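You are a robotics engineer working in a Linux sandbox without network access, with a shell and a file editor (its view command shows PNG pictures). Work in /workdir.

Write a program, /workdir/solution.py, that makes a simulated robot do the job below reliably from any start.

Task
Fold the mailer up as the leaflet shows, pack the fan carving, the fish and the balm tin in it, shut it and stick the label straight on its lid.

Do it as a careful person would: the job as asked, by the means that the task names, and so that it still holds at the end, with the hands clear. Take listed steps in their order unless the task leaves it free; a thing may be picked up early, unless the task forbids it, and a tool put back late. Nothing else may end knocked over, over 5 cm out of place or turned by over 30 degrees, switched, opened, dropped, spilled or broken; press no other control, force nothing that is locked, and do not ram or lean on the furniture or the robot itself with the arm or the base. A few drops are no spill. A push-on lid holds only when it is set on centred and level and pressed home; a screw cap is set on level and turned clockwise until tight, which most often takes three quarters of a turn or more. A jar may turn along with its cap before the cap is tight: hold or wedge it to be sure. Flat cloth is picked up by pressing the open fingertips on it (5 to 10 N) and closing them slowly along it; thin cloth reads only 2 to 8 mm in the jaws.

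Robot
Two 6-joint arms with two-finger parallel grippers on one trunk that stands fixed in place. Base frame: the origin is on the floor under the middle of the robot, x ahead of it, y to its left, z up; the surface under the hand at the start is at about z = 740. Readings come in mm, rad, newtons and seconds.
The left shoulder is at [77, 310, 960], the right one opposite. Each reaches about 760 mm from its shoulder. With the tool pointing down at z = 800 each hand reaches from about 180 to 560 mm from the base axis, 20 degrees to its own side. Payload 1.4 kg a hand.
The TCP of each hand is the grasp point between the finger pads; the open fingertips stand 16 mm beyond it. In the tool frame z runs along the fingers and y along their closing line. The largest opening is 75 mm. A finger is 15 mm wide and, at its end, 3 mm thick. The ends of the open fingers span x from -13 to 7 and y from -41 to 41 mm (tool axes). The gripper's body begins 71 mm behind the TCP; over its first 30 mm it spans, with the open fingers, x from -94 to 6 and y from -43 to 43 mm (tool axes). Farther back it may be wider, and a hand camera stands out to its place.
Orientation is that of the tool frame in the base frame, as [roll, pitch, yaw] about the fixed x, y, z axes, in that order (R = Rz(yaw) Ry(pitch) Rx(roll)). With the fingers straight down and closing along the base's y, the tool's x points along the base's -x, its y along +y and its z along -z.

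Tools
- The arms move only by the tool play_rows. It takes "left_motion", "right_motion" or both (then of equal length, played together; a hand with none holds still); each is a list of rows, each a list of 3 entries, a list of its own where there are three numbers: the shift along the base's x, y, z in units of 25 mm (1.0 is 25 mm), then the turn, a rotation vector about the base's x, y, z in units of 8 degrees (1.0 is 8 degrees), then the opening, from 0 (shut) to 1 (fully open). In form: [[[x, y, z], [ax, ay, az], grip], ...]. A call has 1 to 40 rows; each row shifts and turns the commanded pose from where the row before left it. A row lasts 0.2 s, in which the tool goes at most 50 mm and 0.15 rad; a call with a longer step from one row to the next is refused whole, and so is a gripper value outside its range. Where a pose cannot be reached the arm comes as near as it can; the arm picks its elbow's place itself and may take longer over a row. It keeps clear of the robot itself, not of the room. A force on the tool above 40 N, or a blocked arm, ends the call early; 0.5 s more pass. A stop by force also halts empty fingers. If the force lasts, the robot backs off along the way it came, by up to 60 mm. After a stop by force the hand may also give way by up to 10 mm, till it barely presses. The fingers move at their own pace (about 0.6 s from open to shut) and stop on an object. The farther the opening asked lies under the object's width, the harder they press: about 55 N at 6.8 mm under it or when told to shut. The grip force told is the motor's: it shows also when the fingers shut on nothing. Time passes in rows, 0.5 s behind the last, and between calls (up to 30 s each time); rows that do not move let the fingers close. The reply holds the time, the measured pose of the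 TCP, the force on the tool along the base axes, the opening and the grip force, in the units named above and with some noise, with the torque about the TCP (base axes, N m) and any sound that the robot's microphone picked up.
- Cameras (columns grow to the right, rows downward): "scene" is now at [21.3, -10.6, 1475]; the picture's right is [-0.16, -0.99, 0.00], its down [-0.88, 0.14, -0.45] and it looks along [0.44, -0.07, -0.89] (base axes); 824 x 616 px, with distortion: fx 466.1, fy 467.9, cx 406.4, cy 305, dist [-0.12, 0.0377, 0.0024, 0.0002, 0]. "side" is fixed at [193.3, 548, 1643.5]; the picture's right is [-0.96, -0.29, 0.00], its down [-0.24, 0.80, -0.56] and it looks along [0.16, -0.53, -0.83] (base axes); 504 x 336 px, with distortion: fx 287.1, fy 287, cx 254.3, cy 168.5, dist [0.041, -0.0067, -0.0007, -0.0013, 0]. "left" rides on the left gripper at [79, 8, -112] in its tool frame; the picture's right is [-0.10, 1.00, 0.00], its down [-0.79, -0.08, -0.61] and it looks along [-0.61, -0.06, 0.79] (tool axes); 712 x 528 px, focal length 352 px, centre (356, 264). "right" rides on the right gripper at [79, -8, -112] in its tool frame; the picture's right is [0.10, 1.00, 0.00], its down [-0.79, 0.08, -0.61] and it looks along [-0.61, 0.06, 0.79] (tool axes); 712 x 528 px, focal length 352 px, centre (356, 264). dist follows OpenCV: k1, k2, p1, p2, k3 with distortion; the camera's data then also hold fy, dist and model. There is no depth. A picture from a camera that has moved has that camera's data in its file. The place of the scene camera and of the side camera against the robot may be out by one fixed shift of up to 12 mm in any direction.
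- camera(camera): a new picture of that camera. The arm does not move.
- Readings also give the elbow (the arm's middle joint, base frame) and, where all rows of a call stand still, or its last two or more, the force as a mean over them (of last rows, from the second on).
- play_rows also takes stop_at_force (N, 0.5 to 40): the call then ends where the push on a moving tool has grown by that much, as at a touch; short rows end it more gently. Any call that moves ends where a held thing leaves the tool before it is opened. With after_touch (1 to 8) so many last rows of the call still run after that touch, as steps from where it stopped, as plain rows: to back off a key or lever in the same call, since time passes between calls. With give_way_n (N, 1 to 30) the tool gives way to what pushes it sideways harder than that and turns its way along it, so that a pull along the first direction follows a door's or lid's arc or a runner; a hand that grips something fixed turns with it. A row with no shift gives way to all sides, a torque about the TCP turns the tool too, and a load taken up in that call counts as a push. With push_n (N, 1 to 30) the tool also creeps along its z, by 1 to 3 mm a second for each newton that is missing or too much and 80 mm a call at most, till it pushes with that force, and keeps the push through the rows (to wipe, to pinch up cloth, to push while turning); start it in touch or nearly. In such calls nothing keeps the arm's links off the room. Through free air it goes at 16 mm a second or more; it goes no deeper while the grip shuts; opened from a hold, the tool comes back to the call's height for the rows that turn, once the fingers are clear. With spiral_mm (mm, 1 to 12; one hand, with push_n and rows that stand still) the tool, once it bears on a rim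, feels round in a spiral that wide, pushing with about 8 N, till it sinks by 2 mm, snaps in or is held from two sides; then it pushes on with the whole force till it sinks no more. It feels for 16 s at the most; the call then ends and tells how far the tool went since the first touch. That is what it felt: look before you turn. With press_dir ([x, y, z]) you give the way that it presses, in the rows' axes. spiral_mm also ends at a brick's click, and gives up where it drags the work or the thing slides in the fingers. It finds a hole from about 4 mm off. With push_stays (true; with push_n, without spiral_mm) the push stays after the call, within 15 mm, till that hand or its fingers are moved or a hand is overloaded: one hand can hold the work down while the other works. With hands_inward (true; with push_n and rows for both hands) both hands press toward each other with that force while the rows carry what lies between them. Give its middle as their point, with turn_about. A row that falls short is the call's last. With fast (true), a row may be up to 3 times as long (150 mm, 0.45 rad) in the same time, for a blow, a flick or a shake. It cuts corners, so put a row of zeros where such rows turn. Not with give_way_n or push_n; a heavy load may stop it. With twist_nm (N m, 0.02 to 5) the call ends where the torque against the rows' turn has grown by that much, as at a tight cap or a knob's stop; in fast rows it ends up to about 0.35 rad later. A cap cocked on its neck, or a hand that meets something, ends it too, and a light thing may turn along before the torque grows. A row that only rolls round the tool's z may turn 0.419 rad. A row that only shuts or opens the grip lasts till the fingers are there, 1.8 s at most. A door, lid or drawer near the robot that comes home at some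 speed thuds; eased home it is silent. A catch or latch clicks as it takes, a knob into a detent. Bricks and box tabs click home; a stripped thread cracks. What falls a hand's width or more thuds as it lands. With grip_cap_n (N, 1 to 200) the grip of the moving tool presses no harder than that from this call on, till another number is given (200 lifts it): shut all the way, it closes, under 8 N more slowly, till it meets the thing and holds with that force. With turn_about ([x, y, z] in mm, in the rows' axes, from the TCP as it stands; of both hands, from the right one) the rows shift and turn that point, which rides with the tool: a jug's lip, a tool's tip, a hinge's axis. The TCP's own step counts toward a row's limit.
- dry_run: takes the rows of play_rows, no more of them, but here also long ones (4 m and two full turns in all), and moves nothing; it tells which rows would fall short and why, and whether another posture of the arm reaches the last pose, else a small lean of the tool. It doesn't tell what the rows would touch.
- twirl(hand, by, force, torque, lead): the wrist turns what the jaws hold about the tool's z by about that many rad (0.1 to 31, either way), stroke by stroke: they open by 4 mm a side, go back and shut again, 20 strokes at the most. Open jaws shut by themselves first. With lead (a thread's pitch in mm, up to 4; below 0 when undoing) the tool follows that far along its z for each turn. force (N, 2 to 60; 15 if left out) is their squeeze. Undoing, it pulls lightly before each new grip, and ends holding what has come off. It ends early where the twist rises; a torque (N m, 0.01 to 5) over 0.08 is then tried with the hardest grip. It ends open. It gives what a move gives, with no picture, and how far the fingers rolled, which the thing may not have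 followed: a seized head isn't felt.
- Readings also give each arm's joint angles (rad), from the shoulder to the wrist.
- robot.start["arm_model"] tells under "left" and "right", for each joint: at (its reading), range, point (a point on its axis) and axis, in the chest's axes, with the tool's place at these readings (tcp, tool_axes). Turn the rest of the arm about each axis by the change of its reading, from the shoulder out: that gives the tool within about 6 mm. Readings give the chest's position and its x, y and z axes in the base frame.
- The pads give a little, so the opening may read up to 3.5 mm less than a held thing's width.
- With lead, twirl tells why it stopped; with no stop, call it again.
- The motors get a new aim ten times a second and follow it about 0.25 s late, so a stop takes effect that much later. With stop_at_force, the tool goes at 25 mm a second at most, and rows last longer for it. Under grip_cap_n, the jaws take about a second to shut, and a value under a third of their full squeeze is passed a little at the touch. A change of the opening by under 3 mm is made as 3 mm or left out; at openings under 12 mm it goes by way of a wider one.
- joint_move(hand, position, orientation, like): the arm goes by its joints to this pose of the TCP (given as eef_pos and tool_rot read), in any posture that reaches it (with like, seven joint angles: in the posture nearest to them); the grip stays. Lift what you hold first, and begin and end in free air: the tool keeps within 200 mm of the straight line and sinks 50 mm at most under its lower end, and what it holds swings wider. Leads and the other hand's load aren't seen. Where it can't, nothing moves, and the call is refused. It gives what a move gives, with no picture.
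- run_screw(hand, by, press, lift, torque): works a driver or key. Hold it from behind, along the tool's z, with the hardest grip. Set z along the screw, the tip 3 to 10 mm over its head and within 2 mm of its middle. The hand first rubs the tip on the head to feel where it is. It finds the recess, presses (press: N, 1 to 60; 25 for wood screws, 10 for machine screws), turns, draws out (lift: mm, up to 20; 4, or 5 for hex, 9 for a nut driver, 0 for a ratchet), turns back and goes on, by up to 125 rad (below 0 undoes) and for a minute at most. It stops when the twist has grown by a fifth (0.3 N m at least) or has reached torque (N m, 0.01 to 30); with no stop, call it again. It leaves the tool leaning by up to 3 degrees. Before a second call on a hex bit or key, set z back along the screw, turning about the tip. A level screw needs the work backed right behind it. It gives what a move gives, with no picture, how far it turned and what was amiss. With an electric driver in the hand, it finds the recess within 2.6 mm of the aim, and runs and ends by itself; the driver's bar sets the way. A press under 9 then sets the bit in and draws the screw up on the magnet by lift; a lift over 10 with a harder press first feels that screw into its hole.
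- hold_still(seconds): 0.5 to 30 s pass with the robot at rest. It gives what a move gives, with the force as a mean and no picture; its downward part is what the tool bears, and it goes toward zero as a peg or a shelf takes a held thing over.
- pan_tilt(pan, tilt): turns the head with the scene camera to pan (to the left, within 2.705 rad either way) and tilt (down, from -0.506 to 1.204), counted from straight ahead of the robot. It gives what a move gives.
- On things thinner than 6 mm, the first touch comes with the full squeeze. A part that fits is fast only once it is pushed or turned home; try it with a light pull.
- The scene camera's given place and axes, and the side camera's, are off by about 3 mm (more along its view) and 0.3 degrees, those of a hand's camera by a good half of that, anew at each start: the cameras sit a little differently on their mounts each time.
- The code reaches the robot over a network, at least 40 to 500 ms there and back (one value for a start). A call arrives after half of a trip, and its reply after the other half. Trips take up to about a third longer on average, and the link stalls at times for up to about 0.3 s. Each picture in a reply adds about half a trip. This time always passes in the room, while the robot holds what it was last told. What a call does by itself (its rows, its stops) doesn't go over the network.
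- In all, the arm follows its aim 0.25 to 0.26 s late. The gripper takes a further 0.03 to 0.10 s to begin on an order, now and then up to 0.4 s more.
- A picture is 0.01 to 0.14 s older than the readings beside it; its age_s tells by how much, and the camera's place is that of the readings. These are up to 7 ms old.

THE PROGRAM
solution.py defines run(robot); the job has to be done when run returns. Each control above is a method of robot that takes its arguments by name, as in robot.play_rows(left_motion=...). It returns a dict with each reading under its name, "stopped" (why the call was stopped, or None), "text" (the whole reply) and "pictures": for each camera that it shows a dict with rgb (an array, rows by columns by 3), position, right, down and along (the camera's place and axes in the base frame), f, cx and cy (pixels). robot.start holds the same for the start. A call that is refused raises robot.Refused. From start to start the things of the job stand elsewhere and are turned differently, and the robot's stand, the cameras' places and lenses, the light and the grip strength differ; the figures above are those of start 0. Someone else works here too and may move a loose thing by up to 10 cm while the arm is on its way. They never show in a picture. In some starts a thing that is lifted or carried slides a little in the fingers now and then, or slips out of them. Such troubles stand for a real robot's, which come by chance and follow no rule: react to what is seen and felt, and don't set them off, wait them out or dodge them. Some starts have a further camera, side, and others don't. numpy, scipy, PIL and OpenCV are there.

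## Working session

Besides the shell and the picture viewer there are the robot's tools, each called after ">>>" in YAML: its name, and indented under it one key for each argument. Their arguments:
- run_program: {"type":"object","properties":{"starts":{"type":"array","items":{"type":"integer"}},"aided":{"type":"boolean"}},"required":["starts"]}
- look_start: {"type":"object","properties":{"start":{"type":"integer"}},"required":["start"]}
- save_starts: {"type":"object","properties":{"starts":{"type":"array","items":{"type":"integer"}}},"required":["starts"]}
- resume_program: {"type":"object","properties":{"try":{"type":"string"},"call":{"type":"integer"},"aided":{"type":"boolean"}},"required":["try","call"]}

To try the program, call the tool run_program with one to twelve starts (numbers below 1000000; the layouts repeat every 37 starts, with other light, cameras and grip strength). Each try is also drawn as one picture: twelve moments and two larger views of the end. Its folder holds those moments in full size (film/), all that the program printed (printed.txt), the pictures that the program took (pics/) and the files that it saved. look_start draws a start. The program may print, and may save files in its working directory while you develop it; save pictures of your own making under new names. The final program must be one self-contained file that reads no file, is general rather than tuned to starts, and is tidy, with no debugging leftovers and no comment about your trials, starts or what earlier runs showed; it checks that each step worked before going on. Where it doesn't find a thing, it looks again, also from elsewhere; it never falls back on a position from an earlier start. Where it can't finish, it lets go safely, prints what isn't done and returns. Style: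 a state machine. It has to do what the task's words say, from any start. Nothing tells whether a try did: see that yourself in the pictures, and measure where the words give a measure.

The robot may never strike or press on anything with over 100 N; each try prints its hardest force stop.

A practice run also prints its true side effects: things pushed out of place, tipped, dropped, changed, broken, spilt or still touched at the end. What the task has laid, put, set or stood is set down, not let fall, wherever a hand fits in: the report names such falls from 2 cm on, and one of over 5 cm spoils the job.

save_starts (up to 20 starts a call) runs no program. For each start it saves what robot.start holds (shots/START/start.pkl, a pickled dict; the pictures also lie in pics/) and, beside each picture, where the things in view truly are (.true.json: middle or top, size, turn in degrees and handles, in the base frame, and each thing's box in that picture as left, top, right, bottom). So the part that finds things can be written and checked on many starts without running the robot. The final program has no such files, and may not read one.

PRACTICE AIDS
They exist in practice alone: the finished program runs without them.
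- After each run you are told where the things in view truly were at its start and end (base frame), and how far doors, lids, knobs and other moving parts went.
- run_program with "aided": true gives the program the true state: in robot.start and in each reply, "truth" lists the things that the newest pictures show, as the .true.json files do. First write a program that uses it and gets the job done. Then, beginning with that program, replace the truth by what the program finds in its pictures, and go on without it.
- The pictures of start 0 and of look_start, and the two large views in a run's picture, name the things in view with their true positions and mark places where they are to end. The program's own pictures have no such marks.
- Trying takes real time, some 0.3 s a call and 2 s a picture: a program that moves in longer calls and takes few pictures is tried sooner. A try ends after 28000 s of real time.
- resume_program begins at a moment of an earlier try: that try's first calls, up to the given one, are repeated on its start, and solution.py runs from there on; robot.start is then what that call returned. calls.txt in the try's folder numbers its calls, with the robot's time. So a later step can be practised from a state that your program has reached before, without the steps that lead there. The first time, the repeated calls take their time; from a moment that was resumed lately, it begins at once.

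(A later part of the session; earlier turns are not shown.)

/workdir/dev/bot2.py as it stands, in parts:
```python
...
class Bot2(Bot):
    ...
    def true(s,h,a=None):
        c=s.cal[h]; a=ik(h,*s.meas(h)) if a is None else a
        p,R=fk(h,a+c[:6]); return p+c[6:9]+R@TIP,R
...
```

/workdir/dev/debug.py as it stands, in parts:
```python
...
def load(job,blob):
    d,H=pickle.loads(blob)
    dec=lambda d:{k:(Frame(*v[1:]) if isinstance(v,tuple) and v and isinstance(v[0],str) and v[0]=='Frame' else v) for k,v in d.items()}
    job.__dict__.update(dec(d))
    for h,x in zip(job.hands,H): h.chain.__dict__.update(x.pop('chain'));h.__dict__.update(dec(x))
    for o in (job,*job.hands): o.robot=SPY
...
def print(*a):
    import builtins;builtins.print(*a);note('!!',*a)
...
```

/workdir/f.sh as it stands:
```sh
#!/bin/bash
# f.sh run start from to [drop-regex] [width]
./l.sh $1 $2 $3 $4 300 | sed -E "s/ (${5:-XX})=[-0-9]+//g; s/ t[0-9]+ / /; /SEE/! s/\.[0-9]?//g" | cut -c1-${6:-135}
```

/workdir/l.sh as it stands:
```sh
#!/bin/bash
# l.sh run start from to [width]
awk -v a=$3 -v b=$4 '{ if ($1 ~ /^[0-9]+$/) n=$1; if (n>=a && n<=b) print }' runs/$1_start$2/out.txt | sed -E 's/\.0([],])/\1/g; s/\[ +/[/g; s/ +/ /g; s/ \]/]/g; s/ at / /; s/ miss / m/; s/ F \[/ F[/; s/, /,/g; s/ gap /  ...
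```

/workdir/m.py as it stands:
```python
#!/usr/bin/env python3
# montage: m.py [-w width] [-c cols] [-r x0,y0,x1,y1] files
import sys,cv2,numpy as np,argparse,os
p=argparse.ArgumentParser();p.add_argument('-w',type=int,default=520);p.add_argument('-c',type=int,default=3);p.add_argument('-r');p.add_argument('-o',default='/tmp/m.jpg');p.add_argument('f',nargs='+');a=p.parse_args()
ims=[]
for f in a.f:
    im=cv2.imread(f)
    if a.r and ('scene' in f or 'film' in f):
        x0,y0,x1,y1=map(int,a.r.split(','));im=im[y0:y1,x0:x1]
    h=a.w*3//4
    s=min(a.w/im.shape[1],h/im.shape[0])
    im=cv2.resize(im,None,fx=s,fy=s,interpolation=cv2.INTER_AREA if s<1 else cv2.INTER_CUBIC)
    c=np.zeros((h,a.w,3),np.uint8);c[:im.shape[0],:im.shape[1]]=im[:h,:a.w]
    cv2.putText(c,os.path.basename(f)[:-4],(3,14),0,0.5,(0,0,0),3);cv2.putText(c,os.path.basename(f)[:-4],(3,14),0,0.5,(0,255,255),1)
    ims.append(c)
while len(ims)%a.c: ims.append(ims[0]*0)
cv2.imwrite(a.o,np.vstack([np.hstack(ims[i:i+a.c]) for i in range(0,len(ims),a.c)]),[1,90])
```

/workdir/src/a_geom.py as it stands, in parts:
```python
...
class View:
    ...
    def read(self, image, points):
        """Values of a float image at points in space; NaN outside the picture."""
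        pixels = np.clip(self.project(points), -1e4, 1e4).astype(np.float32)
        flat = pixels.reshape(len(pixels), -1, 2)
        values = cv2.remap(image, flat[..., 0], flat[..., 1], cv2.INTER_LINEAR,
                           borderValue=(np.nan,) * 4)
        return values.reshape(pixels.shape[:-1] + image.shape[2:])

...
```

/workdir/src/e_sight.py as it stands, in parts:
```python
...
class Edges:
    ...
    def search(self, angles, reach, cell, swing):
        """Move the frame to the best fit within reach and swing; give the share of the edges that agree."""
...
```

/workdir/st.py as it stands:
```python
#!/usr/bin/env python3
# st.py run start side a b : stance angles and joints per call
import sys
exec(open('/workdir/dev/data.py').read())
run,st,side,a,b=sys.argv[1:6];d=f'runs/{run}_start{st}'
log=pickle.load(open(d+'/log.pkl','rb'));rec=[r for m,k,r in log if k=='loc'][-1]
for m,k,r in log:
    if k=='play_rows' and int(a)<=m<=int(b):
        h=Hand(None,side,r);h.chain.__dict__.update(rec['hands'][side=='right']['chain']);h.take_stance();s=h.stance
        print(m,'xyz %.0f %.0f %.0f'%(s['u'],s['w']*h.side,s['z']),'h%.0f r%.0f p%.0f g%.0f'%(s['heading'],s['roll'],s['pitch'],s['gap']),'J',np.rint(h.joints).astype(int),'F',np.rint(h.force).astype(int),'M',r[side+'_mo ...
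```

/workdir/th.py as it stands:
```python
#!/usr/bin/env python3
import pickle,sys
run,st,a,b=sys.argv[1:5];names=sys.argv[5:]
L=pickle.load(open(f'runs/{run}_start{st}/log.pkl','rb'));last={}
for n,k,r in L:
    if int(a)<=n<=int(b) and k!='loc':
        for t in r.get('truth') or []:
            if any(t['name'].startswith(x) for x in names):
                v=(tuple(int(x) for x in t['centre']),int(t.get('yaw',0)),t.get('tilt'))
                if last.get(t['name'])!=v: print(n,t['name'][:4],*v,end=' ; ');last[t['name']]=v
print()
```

```bash
cd /workdir && python3 - <<'E'
import json,glob,numpy as np
for i in range(37):
    T={}
    for f in glob.glob(f'shots/{i}/**/*.true.json',recursive=True):
        d=json.load(open(f))
        for t in (d if isinstance(d,list) else d.get('things',d)):
            T[t['name']]=t
    m=T['mailer'];l=T.get('label')
    print(i,np.rint(m['centre'][:2]),round(m['yaw']+90),*(('label',np.rint(l['centre'][:2]),round(l['yaw']+90),'dy',round(l['centre'][1]-m['centre'][1])) if l else ()))
E
for r in 084 085; do for d in runs/${r}_*; do echo $d $(grep -h "NEAR" $d/out.txt | grep "label\|feeder" | awk '$2<560{k=$3" "$4" "$NF; if(!(k in m)||$5<m[k]){m[k]=$5;c[k]=$2}} END{for(k in m) printf "%s=%s@%s; ",k,m[k],c[k]}'); done; done; ls dev; sed -n 1,200p dev/harness.py 2>/dev/null | grep -n "NEAR" 
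```

```text
0 [ 294. -123.] 1 label [ 463. -449.] -3 dy -326
1 [426. -71.] -13 label [ 514. -388.] -1 dy -317
2 [390. -20.] 0 label [ 508. -334.] -6 dy -314
3 [ 340. -166.] 1 label [ 462. -485.] 0 dy -319
4 [306. -20.] -3 label [ 463. -332.] 2 dy -312
5 [320. -18.] 2 label [ 413. -333.] 2 dy -315
6 [355. -20.] -11 label [ 463. -350.] 3 dy -330
7 [359. -23.] -10 label [ 458. -317.] 4 dy -294
8 [290. -20.] 0 label [ 409. -338.] 1 dy -318
9 [360. -19.] -19 label [ 458. -336.] -1 dy -317
10 [351. -17.] -22 label [ 460. -306.] -5 dy -289
11 [323. -17.] 4 label [ 414. -325.] -2 dy -308
12 [424. -69.] -14 label [ 512. -383.] -6 dy -314
13 [376. -68.] -3 label [ 512. -362.] -2 dy -294
14 [281. -20.] 4 label [ 411. -349.] 4 dy -329
15 [365. -67.] 5 label [ 465. -369.] 15 dy -302
16 [290. -20.] 0 label [ 414. -314.] 6 dy -294
17 [350. -71.] 34 label [ 509. -395.] 5 dy -324
18 [376. -73.] -11 label [ 512. -385.] 0 dy -312
19 [247.  30.] 21 label [ 411. -269.] 13 dy -299
20 [ 320. -172.] 0 label [ 463. -490.] -8 dy -318
21 [262. -21.] -24 label [ 410. -343.] -3 dy -322
22 [362.  27.] -6 label [ 513. -291.] -7 dy -318
23 [305. -23.] -3 label [ 410. -311.] 1 dy -288
24 [291. -20.] 0 label [ 412. -336.] 2 dy -316
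25 [291. -23.] 4 label [ 461. -345.] 4 dy -322
26 [ 409. -119.] -10 label [ 510. -450.] 0 dy -331
27 [354.  30.] -4 label [ 464. -274.] 3 dy -304
28 [ 341. -122.] 4 label [ 462. -435.] 0 dy -313
29 [ 324. -167.] -1 label [ 462. -485.] 0 dy -318
30 [265. -17.] -1 label [ 412. -335.] 0 dy -318
31 [ 352. -120.] -10 label [ 510. -446.] -5 dy -326
32 [345. -69.] 14 label [ 463. -379.] 0 dy -310
33 [ 353. -117.] -8 label [ 463. -435.] 12 dy -318
34 [360. -72.] 18 label [ 508. -385.] -2 dy -313
35 [357. -70.] 5 label [ 462. -391.] 2 dy -321
36 [410. -69.] 0 label [ 510. -395.] 0 dy -326
runs/084_start1
runs/084_start17
runs/084_start18
runs/084_start19 right label finger=6@272;
runs/084_start22
runs/084_start27
runs/084_start29
runs/084_start36
runs/084_start40
runs/084_start5 right label finger=0@96;
runs/084_start58
runs/084_start63
runs/085_start0
runs/085_start10 right feeder body=5@265;
runs/085_start11 right label finger=-2@94; right feeder finger=7@170;
runs/085_start13
runs/085_start14
runs/085_start2
runs/085_start22
runs/085_start4
runs/085_start5 right label finger=0@98;
runs/085_start6
runs/085_start7 right feeder body=8@210;
runs/085_start9
bot1.py
bot2.py
cam.py
data.py
debug.py
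e1.py
e2.py
e3.py
fake.py
flat.py
full.py
kin.py
lib0.py
off.py
p1.py
reach.py
replay.py
tipforce.py
v1.py
v2.py
v3.py
v4.py
v5.py
v6.py
v7.py
x1.py
x2.py
x3.py
x4.py
x5.py
x6.py
x7.py
x8.py
```

```bash
cd /workdir && cat dev/debug.py; ./m.py -w 800 -c 2 runs/085_start11/c085_scene.png runs/085_start11/c122_scene.png runs/085_start14/c903_scene.png runs/085_start14/c906_right.png
```

```text
# ======== development harness
import pickle, os, time, traceback, glob
np.set_printoptions(precision=1, suppress=True, linewidth=220)
_out=open('out.txt','w')
import builtins
def note(*a): builtins.print(*[round(x,1) if isinstance(x,(float,np.floating)) else x for x in a],file=_out,flush=True)
SHORT={'front wall':'F','back wall':'B','lid':'L','outer wall':'o','wall top':'t','inner wall':'i','front ear':'fe','back ear':'be','lid wing':'w','tuck flap':'T'}
def short(n):
    n=n[7:]
    for s in('left ','right '):
        if n.startswith(s): return s[0].upper()+SHORT.get(n[len(s):],n[len(s):])
    return SHORT.get(n,n)
class Spy:
    def __init__(s,r,n=0): s._r=r; s.n=n; s.start=r.start; s.Refused=r.Refused; s.T={}; s.now={}; s.clock=0; s.see(r.start); s.log=[]
    def see(s,rep):
        s.now={**({} if 'left_eef_pos' in rep else s.now),**{t['name']:t for t in rep.get('truth') or []}}; s.T.update(s.now); s.clock=rep.get('clock',s.clock)
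    def __getattr__(s,k):
        f=getattr(s._r,k)
        def g(**kw):
            s.n+=1; rep=f(**kw); s.text=rep['text']
            if k!='dry_run': s.see(rep)
            if rep.get('stopped'): note('  STOP',s.n,rep['stopped'])
            snd={x:rep[x] for x in rep if 'sound' in x or 'heard' in x}
            if snd: note('  SOUND',s.n,snd)
            elif any(w in rep['text'] for w in ('click','thud','crack')): note('  TEXT',s.n,[l for l in rep['text'].split('\n') if any(w in l for w in ('click','thud','crack'))])
            if k=='camera':
                c=kw['camera'];p=rep['pictures'][c];cv2.imwrite(f'c{s.n:03d}_{c}.png',p['rgb'][:,:,::-1]);rep=dict(rep,cam=dict({x:v for x,v in p.items() if x!='rgb'},name=c))
            if k!='dry_run': s.log.append((s.n,k,{x:v for x,v in rep.items() if x!='pictures'}))
            return rep
        return g
HIDE=[]
def angles(T): return ' '.join(f"{short(n)}={t['now']:.0f}" for n,t in sorted(T.items()) if 'now' in t and abs(t['now'])>0.5 and short(n) not in HIDE)
def hide_sides(): HIDE.extend(a+b for a in 'LR' for b in ('o','t','i','fe','be'))
def show(hand,tag=''):
    m=SPY.T.get('mailer',{})
    note(SPY.n,tag,hand.name[0],'t%.0f'%SPY.clock,'at',hand.where(),'miss',hand.miss(),'F',hand.force,'p%.0f'%np.degrees(np.arctan2(*(hand.chain.true_tcp(hand.joints)[1][[0,2],2]*[1,-1]))),'gap',hand.gap,*(['sq',hand.squeeze] if tag=='press_side' else []),'|',m.get('centre'),m.get('yaw'),m.get('tilt'),angles(SPY.now))
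def snap(c='scene'):
    SPY.camera(camera=c); note(SPY.n,'pic',c,angles(SPY.now))
PIV={'mailer':(0,0),'mailer right outer wall':(0,-98.3),'mailer left outer wall':(0,98.3),'mailer back wall':(61.5,0),'mailer front wall':(-61.5,0)}
def raw_true():
    T=SPY.now if any(n in SPY.now for n in PIV) else {'mailer':SPY.T['mailer']}
    A=np.array([complex(*v) for n,v in PIV.items() if n in T]);B=np.array([complex(*T[n].get('pivot',T[n]['centre'])[:2]) for n in PIV if n in T])
    r=((B-B.mean())*np.conj(A-A.mean())).sum()+sum(3000*(np.exp(1j*np.radians(T[n]['yaw']+90)) if n=='mailer' else complex(*T[n]['axis'][:2])/(-1j*complex(*v)/abs(complex(*v)))) for n,v in PIV.items() if n in T);r/=abs(r);c=B.mean()-r*A.mean()
    return Frame(c.real,c.imag,np.degrees(np.angle(r)))
def true_box(job):
    t=raw_true();a,b=[Frame(*f) for f in job.dbg]
    return Frame(*b.world(a.local(t.origin))[:2],t.yaw-a.yaw+b.yaw)
def save(job,tag):
    for o in (job,*job.hands): o.robot=None
    d=dict(job.__dict__);H=[{k:v for k,v in dict(h.__dict__,chain=h.chain.__dict__).items() if k!='other'} for h in job.hands]
    for k in('left','right','hands'):d.pop(k)
    enc=lambda d:{k:(('Frame',v.x,v.y,v.yaw) if isinstance(v,Frame) else v) for k,v in d.items()}
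    pickle.dump((enc(d),[enc(h) for h in H]),open(f'state_{SPY.n}.pkl','wb'));note('== saved',SPY.n,tag,'t%.0f'%SPY.clock)
    for o in (job,*job.hands): o.robot=SPY
def load(job,blob):
    d,H=pickle.loads(blob)
    dec=lambda d:{k:(Frame(*v[1:]) if isinstance(v,tuple) and v and isinstance(v[0],str) and v[0]=='Frame' else v) for k,v in d.items()}
    job.__dict__.update(dec(d))
    for h,x in zip(job.hands,H): h.chain.__dict__.update(x.pop('chain'));h.__dict__.update(dec(x))
    for o in (job,*job.hands): o.robot=SPY
from scipy.spatial import cKDTree
def _hexa(a,b,n):
    (x0,x1,y0,y1,z0),(X0,X1,Y0,Y1,z1)=a,b
    g=np.stack(np.meshgrid(*[np.linspace(0,1,k) for k in n],indexing='ij'),-1).reshape(-1,3);g=g[((g==0)|(g==1)).any(1)];i,j,k=g.T
    return np.c_[(x0+(x1-x0)*i)*(1-k)+(X0+(X1-X0)*i)*k,(y0+(y1-y0)*j)*(1-k)+(Y0+(Y1-Y0)*j)*k,z0+(z1-z0)*k]
_FING=_hexa((-9.5,5.5,0,3,16),(-90,5.5,0,22,-58),(12,2,16));_FING=np.r_[_FING,_hexa((-90,5.5,0,22,-58),(-90,5.5,0,22,-71),(10,3,2))]
_BODY=np.r_[_hexa((-94,6,-43,43,-71),(-94,6,-43,43,-88),(10,9,2)),[(-44+33*cos(a),33*sin(a),z) for a in range(0,360,30) for z in range(-90,-170,-15)]]
_BALL=unit(np.random.default_rng(0).normal(size=(60,3)))
def cloud(h,joints,gap):
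    tcp,ax=h.chain.true_tcp(joints);f=_FING+[0,gap/2,0]
    cam=np.r_[_BALL[:30]*16+[79,8*h.side,-112],np.linspace([0,0,-112],[79,8*h.side,-112],8)]
    P,S=h.chain.links(joints+h.chain.offsets)[:2];P=P+h.chain.shift
    parts=dict(finger=np.r_[f,f*[1,-1,1]]@ax.T+tcp,body=_BODY@ax.T+tcp,cam=cam@ax.T+tcp,block=np.r_[_BALL*36+P[4]+S[4]*58,_BALL*30+P[4]*.6+P[3]*.4+S[4]*40],wrist=np.r_[_BALL*40+P[4],_BALL*42+P[3],_BALL*35+P[3]*.75+P[2]*.25])
    return np.concatenate(list(parts.values())),np.repeat(list(parts),[len(v) for v in parts.values()])
WORLD={}
def box_dist(P,fr,lo,hi):
    q=fr.local(P);d=np.maximum(lo-q,q-hi);return np.where(d.max(1)>0,np.linalg.norm(np.maximum(d,0),axis=1),d.max(1))
LONG={'front wall':'front','back wall':'back','outer wall':'outer','wall top':'top','inner wall':'inner','lid wing':'wing','tuck flap':'tuck','lid flap':'tuck'}
def true_angles(T=None):
    A={}
    for n,t in (T or SPY.T).items():
        if 'now' in t:
            n=n[7:]
            for a,b in LONG.items(): n=n.replace(a,b)
            A[n]=t['now']
    return A
def _fill(o):
    o=np.array(o,np.float32);g=np.stack(np.meshgrid(*[np.linspace(a,b,int((b-a)/5)+2) for a,b in zip(o.min(0),o.max(0))]),-1).reshape(-1,2)
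    g=np.r_[g[[cv2.pointPolygonTest(o,tuple(map(float,p)),True)>-0.1 for p in g]],o];return np.c_[g,g[:,0]*0]
_PAN={n:_fill(p[3]) for n,p in PANELS.items() if n!='floor'}
def card_cloud():
    ps=fold(true_box(JOB),true_angles());return np.concatenate([p@ps[n][0].T+ps[n][1] for n,p in _PAN.items()]),np.repeat(list(_PAN),[len(p) for p in _PAN.values()])
_play=Hand.play
def play(h,steps,other=(),**o):
    Q,qn=cloud(h.other,h.other.joints,h.other.gap);tree=cKDTree(Q);best={}
    if WORLD and 'mailer' in SPY.now: C,cn=card_cloud();ct=cKDTree(C)
    else: ct=None
    for k,(j,g,_) in enumerate(steps):
        P,pn=cloud(h,j,g);d,i=tree.query(P,distance_upper_bound=40);m=d.argmin()
        c={'hand':(d[m],k,pn[m],qn[min(i[m],len(qn)-1)])}
        for n,b in WORLD.items(): d=box_dist(P,*b);c[n]=(d.min(),k,pn[d.argmin()])
        d=np.where(pn!='finger',P[:,2]-TABLE,99);c['table']=(d.min(),k,pn[d.argmin()])
        if ct: far=np.linalg.norm(P-P[np.r_[0,len(_FING)]].mean(0),axis=1)>np.hypot(62,g/2);d,i=ct.query(P[far],distance_upper_bound=20);m=d.argmin();c['card']=(d[m]+7,k,pn[far][m],cn[min(i[m],len(cn)-1)])
        for n,v in c.items(): best[n]=min(best.get(n,v),v)
    for n,v in best.items():
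        if v[0]<(7.9 if n=="card" else 12) and not(other and n=='hand'): note('  NEAR',SPY.n+2,h.name,n,'%.0f'%v[0],'step %d/%d'%(v[1],len(steps)),*v[2:])
    _play(h,steps,other,**o)
Hand.play=play
def set_world(job):
    a,b=[Frame(*f) for f in job.dbg];T=job.__dict__.setdefault('things',THINGS)
    fr=lambda n:Frame(*b.world(a.local(T[n]['centre']))[:2],T[n]['yaw']+90)
    if 'label' in T: WORLD['feeder']=fr('label'),np.array([-20,-59,0]),np.array([100,59,75]);WORLD['label']=fr('label'),np.array([-45,-30,72]),np.array([45,30,76])
    if 'fish' in T: WORLD['tray']=fr('fish'),np.array([-125,-65,0]),np.array([125,65,9])
import sys
def caller():
    f=sys._getframe(2)
    while f.f_code.co_name in('go','park','w','pinch'): f=f.f_back
    return f.f_code.co_name
def logged(name):
    f=getattr(Hand,name)
    def w(h,*a,**k):
        try: f(h,*a,**k)
        finally:
            if h.stance and caller() not in QUIET: show(h,caller()+('*' if name!='sweep' else ''))
    setattr(Hand,name,w)
QUIET=('survey','find_blank')
for _n in('sweep','fly','carry'): logged(_n)
_can=Hand.can_play
def can(h,plans,lean=0):
    ok=_can(h,plans,lean)
    if not ok: note('  SHORT',SPY.n,h.name,'lean',lean,SPY.text[:230].replace('\n',' '))
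    return ok
Hand.can_play=can
_refine=Edges.refine
def refine(e,a):
    r=_refine(e,a);SHARES.append(round(r*100));return r
Edges.refine=refine;SHARES=[]
def record(job,n,tag,old):
    b=true_box(job)
    SPY.log.append((n,'loc',dict(tag=tag,box=(b.x,b.y,b.yaw),old=(old.x,old.y,old.yaw),folds=dict(job.folds),now=true_angles(SPY.now),all=true_angles(),truth=dict(SPY.T),fresh=list(SPY.now),dbg=job.dbg,scene_pose=job.scene_pose,
        hands=[dict(joints=h.joints,gap=h.gap,tcp=h.tcp,axes=h.axes,chain=pickle.loads(pickle.dumps(h.chain.__dict__))) for h in job.hands])))
_locate=Bench.locate
def locate(job,*h):
    old=job.box;SHARES.clear();n=SPY.n+1
    try: return _locate(job,*h)
    finally:
        b=job.box;t=true_box(job) if SPY.T else b
        note(n,'LOC %.0f %.0f %.0f'%(b.x,b.y,b.yaw),'moved',old.local(b.origin)[:2],'err',np.r_[t.local(b.origin)[:2],b.yaw-t.yaw],SHARES,'BADLOC'*(not b.near(t,4,1.5)))
        if SPY.T: record(job,n,job.state,old)
Bench.locate=locate
_fit=Bench.fit
def fit(job,sights,groups,**k):
    _fit(job,sights,groups,**k);A=true_angles();N=true_angles(SPY.now)
    note(SPY.n,'FIT',*['%s=%.0f/%.0f%s%s;'%(n,job.folds[n],A.get(n,-1),'?'*(n not in N),' BADFIT'*bool(n in N and abs(N[n]-job.folds[n])>6)) for g in groups for n in g])
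Bench.fit=fit
_match=match_thing
def match_thing(view,name,near,ground,*a):
    s,f=_match(view,name,near,ground,*a);t=true_thing(JOB,name) if name in SPY.T else f
    note(SPY.n,'SEE',name,'%.2f'%s,'at %.0f %.0f %.0f'%(f.x,f.y,f.yaw),'err',np.r_[t.local(f.origin)[:2],(f.yaw-t.yaw+180)%360-180],'?'*(name not in SPY.now));return s,f
def print(*a):
    import builtins;builtins.print(*a);note('!!',*a)
def true_thing(job,n):
    a,b=[Frame(*f) for f in job.dbg];t=SPY.T[n];return Frame(*b.world(a.local(t['centre']))[:2],t['yaw']+90)
def thing(n):
    if n in SPY.T: t=SPY.T[n];b=true_box(JOB);f=true_thing(JOB,n);note('   THING',n,b.local(f.origin)[:2],'yaw',f.yaw-b.yaw,'tilt',t['tilt'],t['foot_top_z'],'?'*(n not in SPY.now))
STOP_AT=None;experiment=None
def run(robot):
    global SPY,JOB,START,THINGS
    START,RESUME_N,RESUME,THINGS=None,0,None,{}
    if RESUMES:
        st=robot.start if 'left_eef_pos' in robot.start else robot.hold_still(seconds=0.5)
        START,RESUME_N,RESUME,THINGS=min(RESUMES,key=lambda r:abs(pickle.loads(r[2])[0].get('clock',0)-st['clock']))
        RESUME_N+=st is not robot.start
    SPY=Spy(robot,RESUME_N)
    if RESUMES: SPY.start=st;SPY.see(st)
    JOB=job=Job(SPY);job.state='find_blank'
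    if RESUME: load(job,RESUME);SPY.T={**job.T,**SPY.T};set_world(job)
    else: job.things=dict(SPY.T)
    try:
        if experiment: experiment(job,*job.hands)
        while job.state and job.state!=STOP_AT:
            if job.setbacks>MAX_SETBACKS: note('!! too many');break
            nxt=job.advance(getattr(job,job.state))
            if job.state=='find_blank' and SPY.T: job.dbg=[(f.x,f.y,f.yaw) for f in (raw_true(),job.box)];set_world(job)
            for n in {'check_packing':GOODS,'press_label':['label']}.get(job.state,()): thing(n)
            job.state=nxt and nxt.__name__;job.clock=SPY.clock;job.T=SPY.T;save(job,'-> %s'%job.state)
    except Exception: note('!! '+'\n'.join(l[:150] for l in traceback.format_exc().split('\n') if '^^' not in l)[-700:]);snap()
    pickle.dump(SPY.log,open('log.pkl','wb'))
MAX_SETBACKS=2
```

View /tmp/m.jpg

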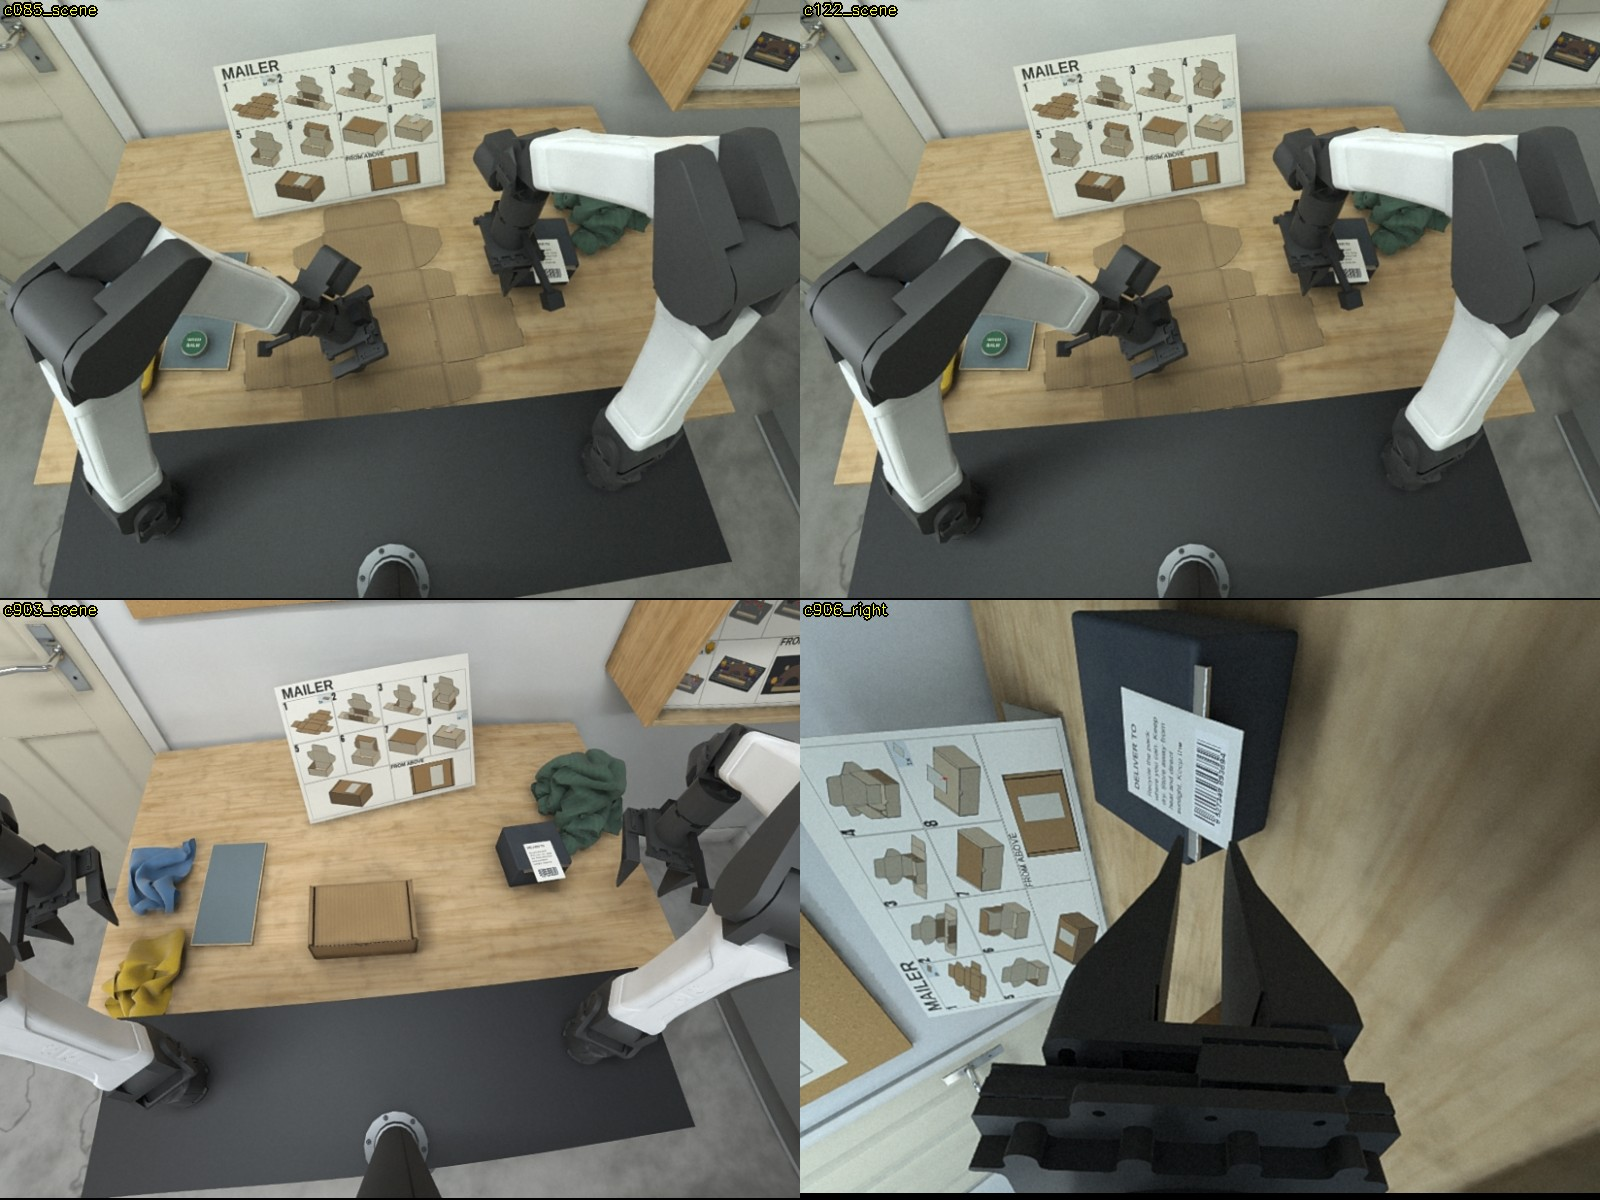

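```bash
cd /workdir && cat > lab.py <<'E'
#!/usr/bin/env python3
import pickle,sys,re,glob,numpy as np
for d in sys.argv[1:]:
    out=open(d+'/out.txt').read().split('\n')
    calls=[int(l.split()[0]) for l in out if re.match(r'\d+ take_label',l)]
    if not calls: continue
    L=pickle.load(open(d+'/log.pkl','rb'))
    print(d[5:])
    for n,k,r in L:
        if k=='play_rows' and n in calls:
            t=[t for t in r.get('truth') or [] if t['name']=='label']
            l=[l for l in out if l.startswith(f'{n} take_label')][0]
            at=re.search(r'at (\[.*?\])',l)[1];p=re.search(r' p(\S+)',l)[1]
            print('  ',n,at,'p',p,'g',r['right_finger_gap'],'sq',r['right_finger_force'],'F',np.rint(r['right_wrist_force']),*([t[0]['centre'],t[0]['yaw'],t[0]['tilt'],t[0]['foot_top_z'],t[0]['size']] if t else []),(r['stopped'] or '')[11:16],*re.findall(r'\d+ N',r['stopped'] or ''))
E
chmod +x lab.py; ./lab.py runs/085_start{0,2,5,6,9,14} runs/084_start{5,19,58,1}
```

```text
085_start0
   806 [-33.7   1.5  78. ] p 62 g 15.9 sq 0.2 F [-2.  0.  3.] [463.0, -449.0, 815.0] -93.0 0 [814.0, 816.0] [60.0, 90.0, 0.0] 
   808 [-32.6   1.9  80.9] p 62 g 15.9 sq 0.0 F [-0. -1. -6.] [463.0, -449.0, 815.0] -93.0 0 [814.0, 816.0] [60.0, 90.0, 0.0] 
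   810 [-31.7   1.5  87.8] p 62 g 0.3 sq 42.0 F [-0. -1. -5.] [464.0, -449.0, 822.0] -93.0 0 [815.0, 830.0] [60.0, 90.0, 0.0] 
   812 [-22.8   2.2 174.2] p 63 g 0.3 sq 41.8 F [-1. -0. -3.] [467.0, -450.0, 893.0] -93.0 33 [869.0, 917.0] [60.0, 90.0, 0.0] 
085_start2
   816 [-34.4  -1.   76.8] p 62 g 15.7 sq 0.0 F [-2.  1.  4.] [508.0, -334.0, 816.0] -96.0 0 [815.0, 816.0] [60.0, 90.0, 0.0] 
   818 [-32.2  -1.1  79.8] p 62 g 15.7 sq 0.0 F [-0.  1. -4.] [508.0, -334.0, 817.0] -96.0 0 [815.0, 819.0] [60.0, 90.0, 0.0] 
   820 [-31.8  -0.5  84.8] p 62 g 0.3 sq 51.6 F [-0.  1.  1.] [510.0, -335.0, 823.0] -96.0 2 [815.0, 831.0] [60.0, 90.0, 0.0] 
   822 [-22.1   0.5 171.5] p 63 g 0.3 sq 52.4 F [ 0.  1. -4.] [513.0, -336.0, 895.0] -96.0 32 [872.0, 919.0] [60.0, 90.0, 0.0] 
085_start5
   743 [-35.8   1.9  73. ] p 48 g 16.2 sq 0.0 F [ 0. -2.  2.] [413.0, -333.0, 815.0] -88.0 0 [814.0, 816.0] [60.0, 90.0, 0.0] 
   745 [-33.4   1.7  79.5] p 50 g 16.2 sq 0.1 F [ 2. -1. -4.] [413.0, -333.0, 816.0] -88.0 0 [815.0, 818.0] [60.0, 90.0, 0.0] 
   747 [-28.7   3.6  89.6] p 52 g 0.3 sq 37.2 F [2. 0. 1.] [419.0, -334.0, 825.0] -87.0 0 [815.0, 834.0] [60.0, 90.0, 0.0] row 5 40 N
085_start6
   865 [-32.    1.1  75.5] p 62 g 15.6 sq 0.1 F [-1. -0.  3.] [465.0, -350.0, 824.0] -87.0 0 [815.0, 833.0] [60.0, 90.0, 0.0] 
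   867 [-29.7   1.5  80.2] p 62 g 15.6 sq 0.1 F [-1. -1. -5.] [468.0, -350.0, 828.0] -87.0 0 [815.0, 840.0] [60.0, 90.0, 0.0] 
   869 [-31.8   1.   83.6] p 62 g 0.0 sq 44.4 F [ 0. -1. -5.] [464.0, -350.0, 823.0] -87.0 0 [815.0, 831.0] [60.0, 90.0, 0.0] 
   871 [-22.9   5.7 174.1] p 63 g 0.0 sq 44.9 F [-1.  1. -3.] [463.0, -350.0, 815.0] -87.0 0 [814.0, 816.0] [60.0, 90.0, 0.0] 
   891 [-33.5   0.6  74.8] p 62 g 16.1 sq 0.1 F [-0. -0.  1.] [463.0, -350.0, 815.0] -87.0 1 [815.0, 816.0] [60.0, 90.0, 0.0] 
   893 [-30.2   2.1  84.1] p 63 g 16.1 sq 0.1 F [-1.  1. -3.] [463.0, -350.0, 817.0] -87.0 2 [815.0, 819.0] [60.0, 90.0, 0.0] 
   895 [-30.8   3.2  88. ] p 63 g 0.3 sq 46.5 F [ 0.  0. -3.] [467.0, -350.0, 822.0] -87.0 0 [815.0, 829.0] [60.0, 90.0, 0.0] 
   897 [-21.4  -1.6 171.8] p 63 g 0.3 sq 46.4 F [ 0. -1. -3.] [470.0, -346.0, 895.0] -87.0 31 [872.0, 918.0] [60.0, 90.0, 0.0] 
085_start9
   836 [-33.5   0.7  74.9] p 62 g 16.2 sq 0.1 F [-1.  2.  0.] [458.0, -336.0, 815.0] -91.0 0 [814.0, 816.0] [60.0, 90.0, 0.0] 
   838 [-31.    0.6  80.8] p 63 g 16.2 sq 0.2 F [ 1.  1. -5.] [458.0, -336.0, 816.0] -91.0 0 [815.0, 816.0] [60.0, 90.0, 0.0] 
   840 [-30.2   0.3  86.9] p 63 g 0.3 sq 51.3 F [ 0.  1. -5.] [460.0, -336.0, 823.0] -90.0 1 [815.0, 830.0] [60.0, 90.0, 0.0] 
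   842 [-21.8   0.6 172.4] p 63 g 0.3 sq 51.5 F [-1.  1. -4.] [462.0, -336.0, 897.0] -90.0 31 [874.0, 920.0] [60.0, 90.0, 0.0] 
085_start14
   908 [-39.    0.6  71.5] p 48 g 16.1 sq 0.0 F [-0. -2.  3.] [411.0, -349.0, 815.0] -86.0 0 [814.0, 816.0] [60.0, 90.0, 0.0] 
   910 [-36.    1.6  81.6] p 50 g 16.1 sq 0.3 F [ 1. -0. -4.] [411.0, -349.0, 818.0] -86.0 0 [815.0, 821.0] [60.0, 90.0, 0.0] 
   912 [-33.9   2.6  81.4] p 50 g 0.0 sq 19.8 F [ 1.  0. -1.] [442.0, -361.0, 815.0] -106.0 0 [815.0, 816.0] [60.0, 90.0, 0.0] row 4 57 N
   941 [-55.6  -1.5  87.3] p 60 g 16.0 sq 0.0 F [ 2. -0. -6.] [442.0, -361.0, 815.0] -106.0 0 [815.0, 815.0] [60.0, 90.0, 0.0] row 6 40 N
   958 [-55.7   1.9  79.8] p 59 g 16.0 sq 0.0 F [-0.  1. -4.] [444.0, -361.0, 815.0] -105.0 0 [815.0, 815.0] [60.0, 90.0, 0.0] row 7 40 N
084_start5
   799 [-38.6  -0.1  71.8] p 48 g 16.0 sq 0.0 F [-1. -2.  3.] [413.0, -333.0, 815.0] -88.0 0 [814.0, 816.0] [60.0, 90.0, 0.0] 
   801 [-24.9   2.2  90.3] p 53 g 0.0 sq 57.2 F [ 2. -1.  2.] [425.0, -337.0, 825.0] -92.0 3 [815.0, 835.0] [60.0, 90.0, 0.0] row 3 43 N
   816 [-47.9   0.4  60.8] p 49 g 16.2 sq 0.0 F [-1.  1.  3.] [422.0, -337.0, 816.0] -92.0 3 [815.0, 818.0] [60.0, 90.0, 0.0] 
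   818 [-42.6  -0.6  70.3] p 51 g 0.0 sq 42.5 F [ 1.  1. -4.] [422.0, -337.0, 816.0] -92.0 3 [815.0, 818.0] [60.0, 90.0, 0.0] 
   820 [-31.4  -1.6 162. ] p 60 g 0.0 sq 42.4 F [ 1.  1. -2.] [422.0, -337.0, 816.0] -92.0 3 [815.0, 817.0] [60.0, 90.0, 0.0] 
   838 [-48.9  -0.6  61. ] p 49 g 16.0 sq 0.0 F [-0.  2.  4.] [422.0, -337.0, 816.0] -92.0 3 [815.0, 817.0] [60.0, 90.0, 0.0] 
   840 [-43.7  -0.5  70.3] p 51 g 0.0 sq 44.3 F [ 0.  1. -5.] [422.0, -337.0, 816.0] -92.0 3 [815.0, 817.0] [60.0, 90.0, 0.0] 
   842 [-33.1  -1.7 161. ] p 60 g 0.0 sq 44.5 F [-1. -0. -3.] [422.0, -337.0, 816.0] -92.0 3 [815.0, 817.0] [60.0, 90.0, 0.0] 
084_start19
   957 [-33.3   1.4  74.6] p 51 g 16.2 sq 0.1 F [-1. -1.  3.] [411.0, -269.0, 815.0] -77.0 0 [814.0, 816.0] [60.0, 90.0, 0.0] 
   959 [-25.8   3.5  88.2] p 53 g 0.5 sq 8.1 F [ 2.  1. -2.] [417.0, -269.0, 827.0] -77.0 25 [815.0, 839.0] [60.0, 90.0, 0.0] 
   961 [-20.3   2.9 173.7] p 63 g 0.5 sq 8.8 F [-0.  0. -2.] [419.0, -268.0, 898.0] -77.0 28 [877.0, 920.0] [60.0, 90.0, 0.0] 
084_start58
   874 [-36.7   1.1  72.3] p 55 g 15.6 sq 0.0 F [0. 1. 4.] [410.0, -343.0, 815.0] -93.0 0 [814.0, 816.0] [60.0, 90.0, 0.0] 
   876 [-31.2   1.7  86.3] p 58 g 0.3 sq 52.7 F [-3.  1.  4.] [416.0, -343.0, 823.0] -92.0 0 [815.0, 831.0] [60.0, 90.0, 0.0] row 2 40 N
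   891 [-36.2  -0.9  71.9] p 56 g 16.3 sq 0.1 F [-1. -1.  4.] [414.0, -343.0, 815.0] -92.0 0 [815.0, 816.0] [60.0, 90.0, 0.0] 
   893 [-29.8  -1.7  84.4] p 58 g 0.3 sq 54.9 F [ 1. -0.  4.] [417.0, -343.0, 823.0] -91.0 0 [815.0, 832.0] [60.0, 90.0, 0.0] 
   895 [-23.2  -1.1 170.5] p 62 g 0.3 sq 55.1 F [ 0.  1. -3.] [417.0, -342.0, 895.0] -91.0 31 [872.0, 918.0] [60.0, 90.0, 0.0] 
084_start1
   855 [-34.5   0.1  76.3] p 62 g 15.7 sq 0.0 F [-3. -2.  3.] [514.0, -388.0, 815.0] -91.0 0 [814.0, 816.0] [60.0, 90.0, 0.0] 
   857 [-30.    1.1  85.7] p 63 g 0.4 sq 27.7 F [-1.  0. -4.] [518.0, -389.0, 822.0] -91.0 0 [815.0, 829.0] [60.0, 90.0, 0.0] 
   859 [-22.9   0.2 172.4] p 63 g 0.4 sq 27.6 F [-0.  0. -5.] [519.0, -388.0, 898.0] -91.0 31 [875.0, 921.0] [60.0, 90.0, 0.0] 
```

```bash
cd /workdir && ./f.sh 085 6 858 892 "R..?|L..?|B|F|T" 170; ./st.py 085 6 right 860 867; ./th.py 085 6 800 892 label; ls runs/085_start6/c86*; ls runs/ | tail -3; ls runs/085_start6 | grep -v png
```

```text
858 shut_lid* r [298 451 177] m[-1 1 -2] F[-4 2 -2] p-0 g70 | [356,31,741] -89 0
859 LOC 357 27 0 moved [3 7] err [-1 1 0] [44] 
859 FIT lid=87/84?;
== saved 859 -> fetch_label t896
860 SEE label 0.87 461 -356 2 err [1.5 0. -1.] 
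862 fetch_label* r [-71 -0 117] m[-1 -0 -2] F[2 -0 -1] p55 g15 | [356,31,741] -89 0
863 SEE label 0.78 459 -350 3 err [-0.4 7.1 0.] 
 NEAR 865 right label 2 step 7/8 finger
865 take_label r [-32 1 75] m[2 1 -0] F[-1 -0 3] p62 g15 | [356,31,741] -89 0
 NEAR 867 right label -1 step 0/1 finger
867 take_label r [-29 1 80] m[3 1 0] F[-1 -0 -5] p62 g15 | [356,31,741] -89 0
 NEAR 869 right label -1 step 0/5 finger
869 take_label r [-31 1 83] m[0 1 -1] F[0 -0 -5] p62 g0 | [356,31,741] -89 0
 NEAR 871 right label 10 step 0/15 finger
871 take_label r [-22 5 174] m[1 5 4] F[-0 0 -3] p63 g0 | [356,31,741] -89 0
== saved 871 -> stick_label t911
872 LOC 357 27 -0 moved [0 -0] err [-1 1 -0] [46] 
874 stick_label* r [-14 0 164] m[0 0 -0] F[-1 -6 0] p60 g0 | [356,31,741] -89 0 L=84
875 SEE label 0.00 351 28 0 err [-87.9 389.8 -2.6] 
876 SEE label 0.01 375 -12 25 err [-66.6 348.9 21.9] 
!! Setback in stick_label: the label is not in the fingers
== saved 876 -> recover t916
878 let_go r [341 -3 163] m[-0 2 -1] F[-0 2 -0] p59 g16 | [356,31,741] -89 0 L=84
880 let_go r [343 -5 233] m[2 0 -0] F[-0 0 -2] p59 g16 | [356,31,741] -89 0 L=84
882 let_go r [341 134 235] m[-0 0 1] F[0 3 1] p60 g16 | [356,31,741] -89 0 L=84
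884 recover* r [299 450 177] m[-0 0 -2] F[-4 2 -0] p0 g16 | [356,31,741] -89 0
885 FIT
== saved 885 -> fetch_label t929
886 SEE label 0.87 460 -356 2 err [1. 0.1 -1.] 
888 fetch_label* r [-71 -0 116] m[-1 -0 -3] F[2 -1 -0] p54 g16 | [356,31,741] -89 0
889 SEE label 0.78 459 -350 2 err [0.1 7.1 -1.] 
 NEAR 891 right label 2 step 7/8 finger
891 take_label r [-33 0 74] m[0 0 -1] F[-0 -0 0] p62 g16 | [356,31,741] -89 0
 NEAR 893 right label -2 step 0/1 finger
862 xyz 390 -359 117 h91 r-55 p1 g16 J [ -6  -1  75 -35   6 -90] F [ 3  0 -1] M [0.05, 0.07, -0.07]
865 xyz 427 -352 76 h93 r-62 p-0 g16 J [ -5  34  72 -75   6 -89] F [-1  0  3] M [-0.01, -0.09, 0.02]
867 xyz 429 -353 80 h93 r-62 p-0 g16 J [ -5  32  72 -72   6 -89] F [-1 -1 -5] M [0.03, -0.09, 0.05]
800 labe (463, -350, 815) -87 0 ; 858 labe (500, -348, 777) -87 0 ; 865 labe (465, -350, 824) -87 0 ; 867 labe (468, -350, 828) -87 0 ; 869 labe (464, -350, 823) -87 0 ; 871 labe (463, -350, 815) -87 0 ; 891 labe (463, -350, 815) -87 1 ; 
runs/085_start6/c860_scene.png
runs/085_start6/c863_right.png
085_start6
085_start7
085_start9
calls.txt
film
log.pkl
out.txt
pics
printed.txt
solution.py
state_125.pkl
state_333.pkl
state_361.pkl
state_385.pkl
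state_411.pkl
state_462.pkl
state_529.pkl
state_6.pkl
state_669.pkl
state_678.pkl
state_739.pkl
state_755.pkl
state_796.pkl
state_80.pkl
state_826.pkl
state_859.pkl
state_871.pkl
state_876.pkl
state_885.pkl
state_897.pkl
state_917.pkl
state_938.pkl
```

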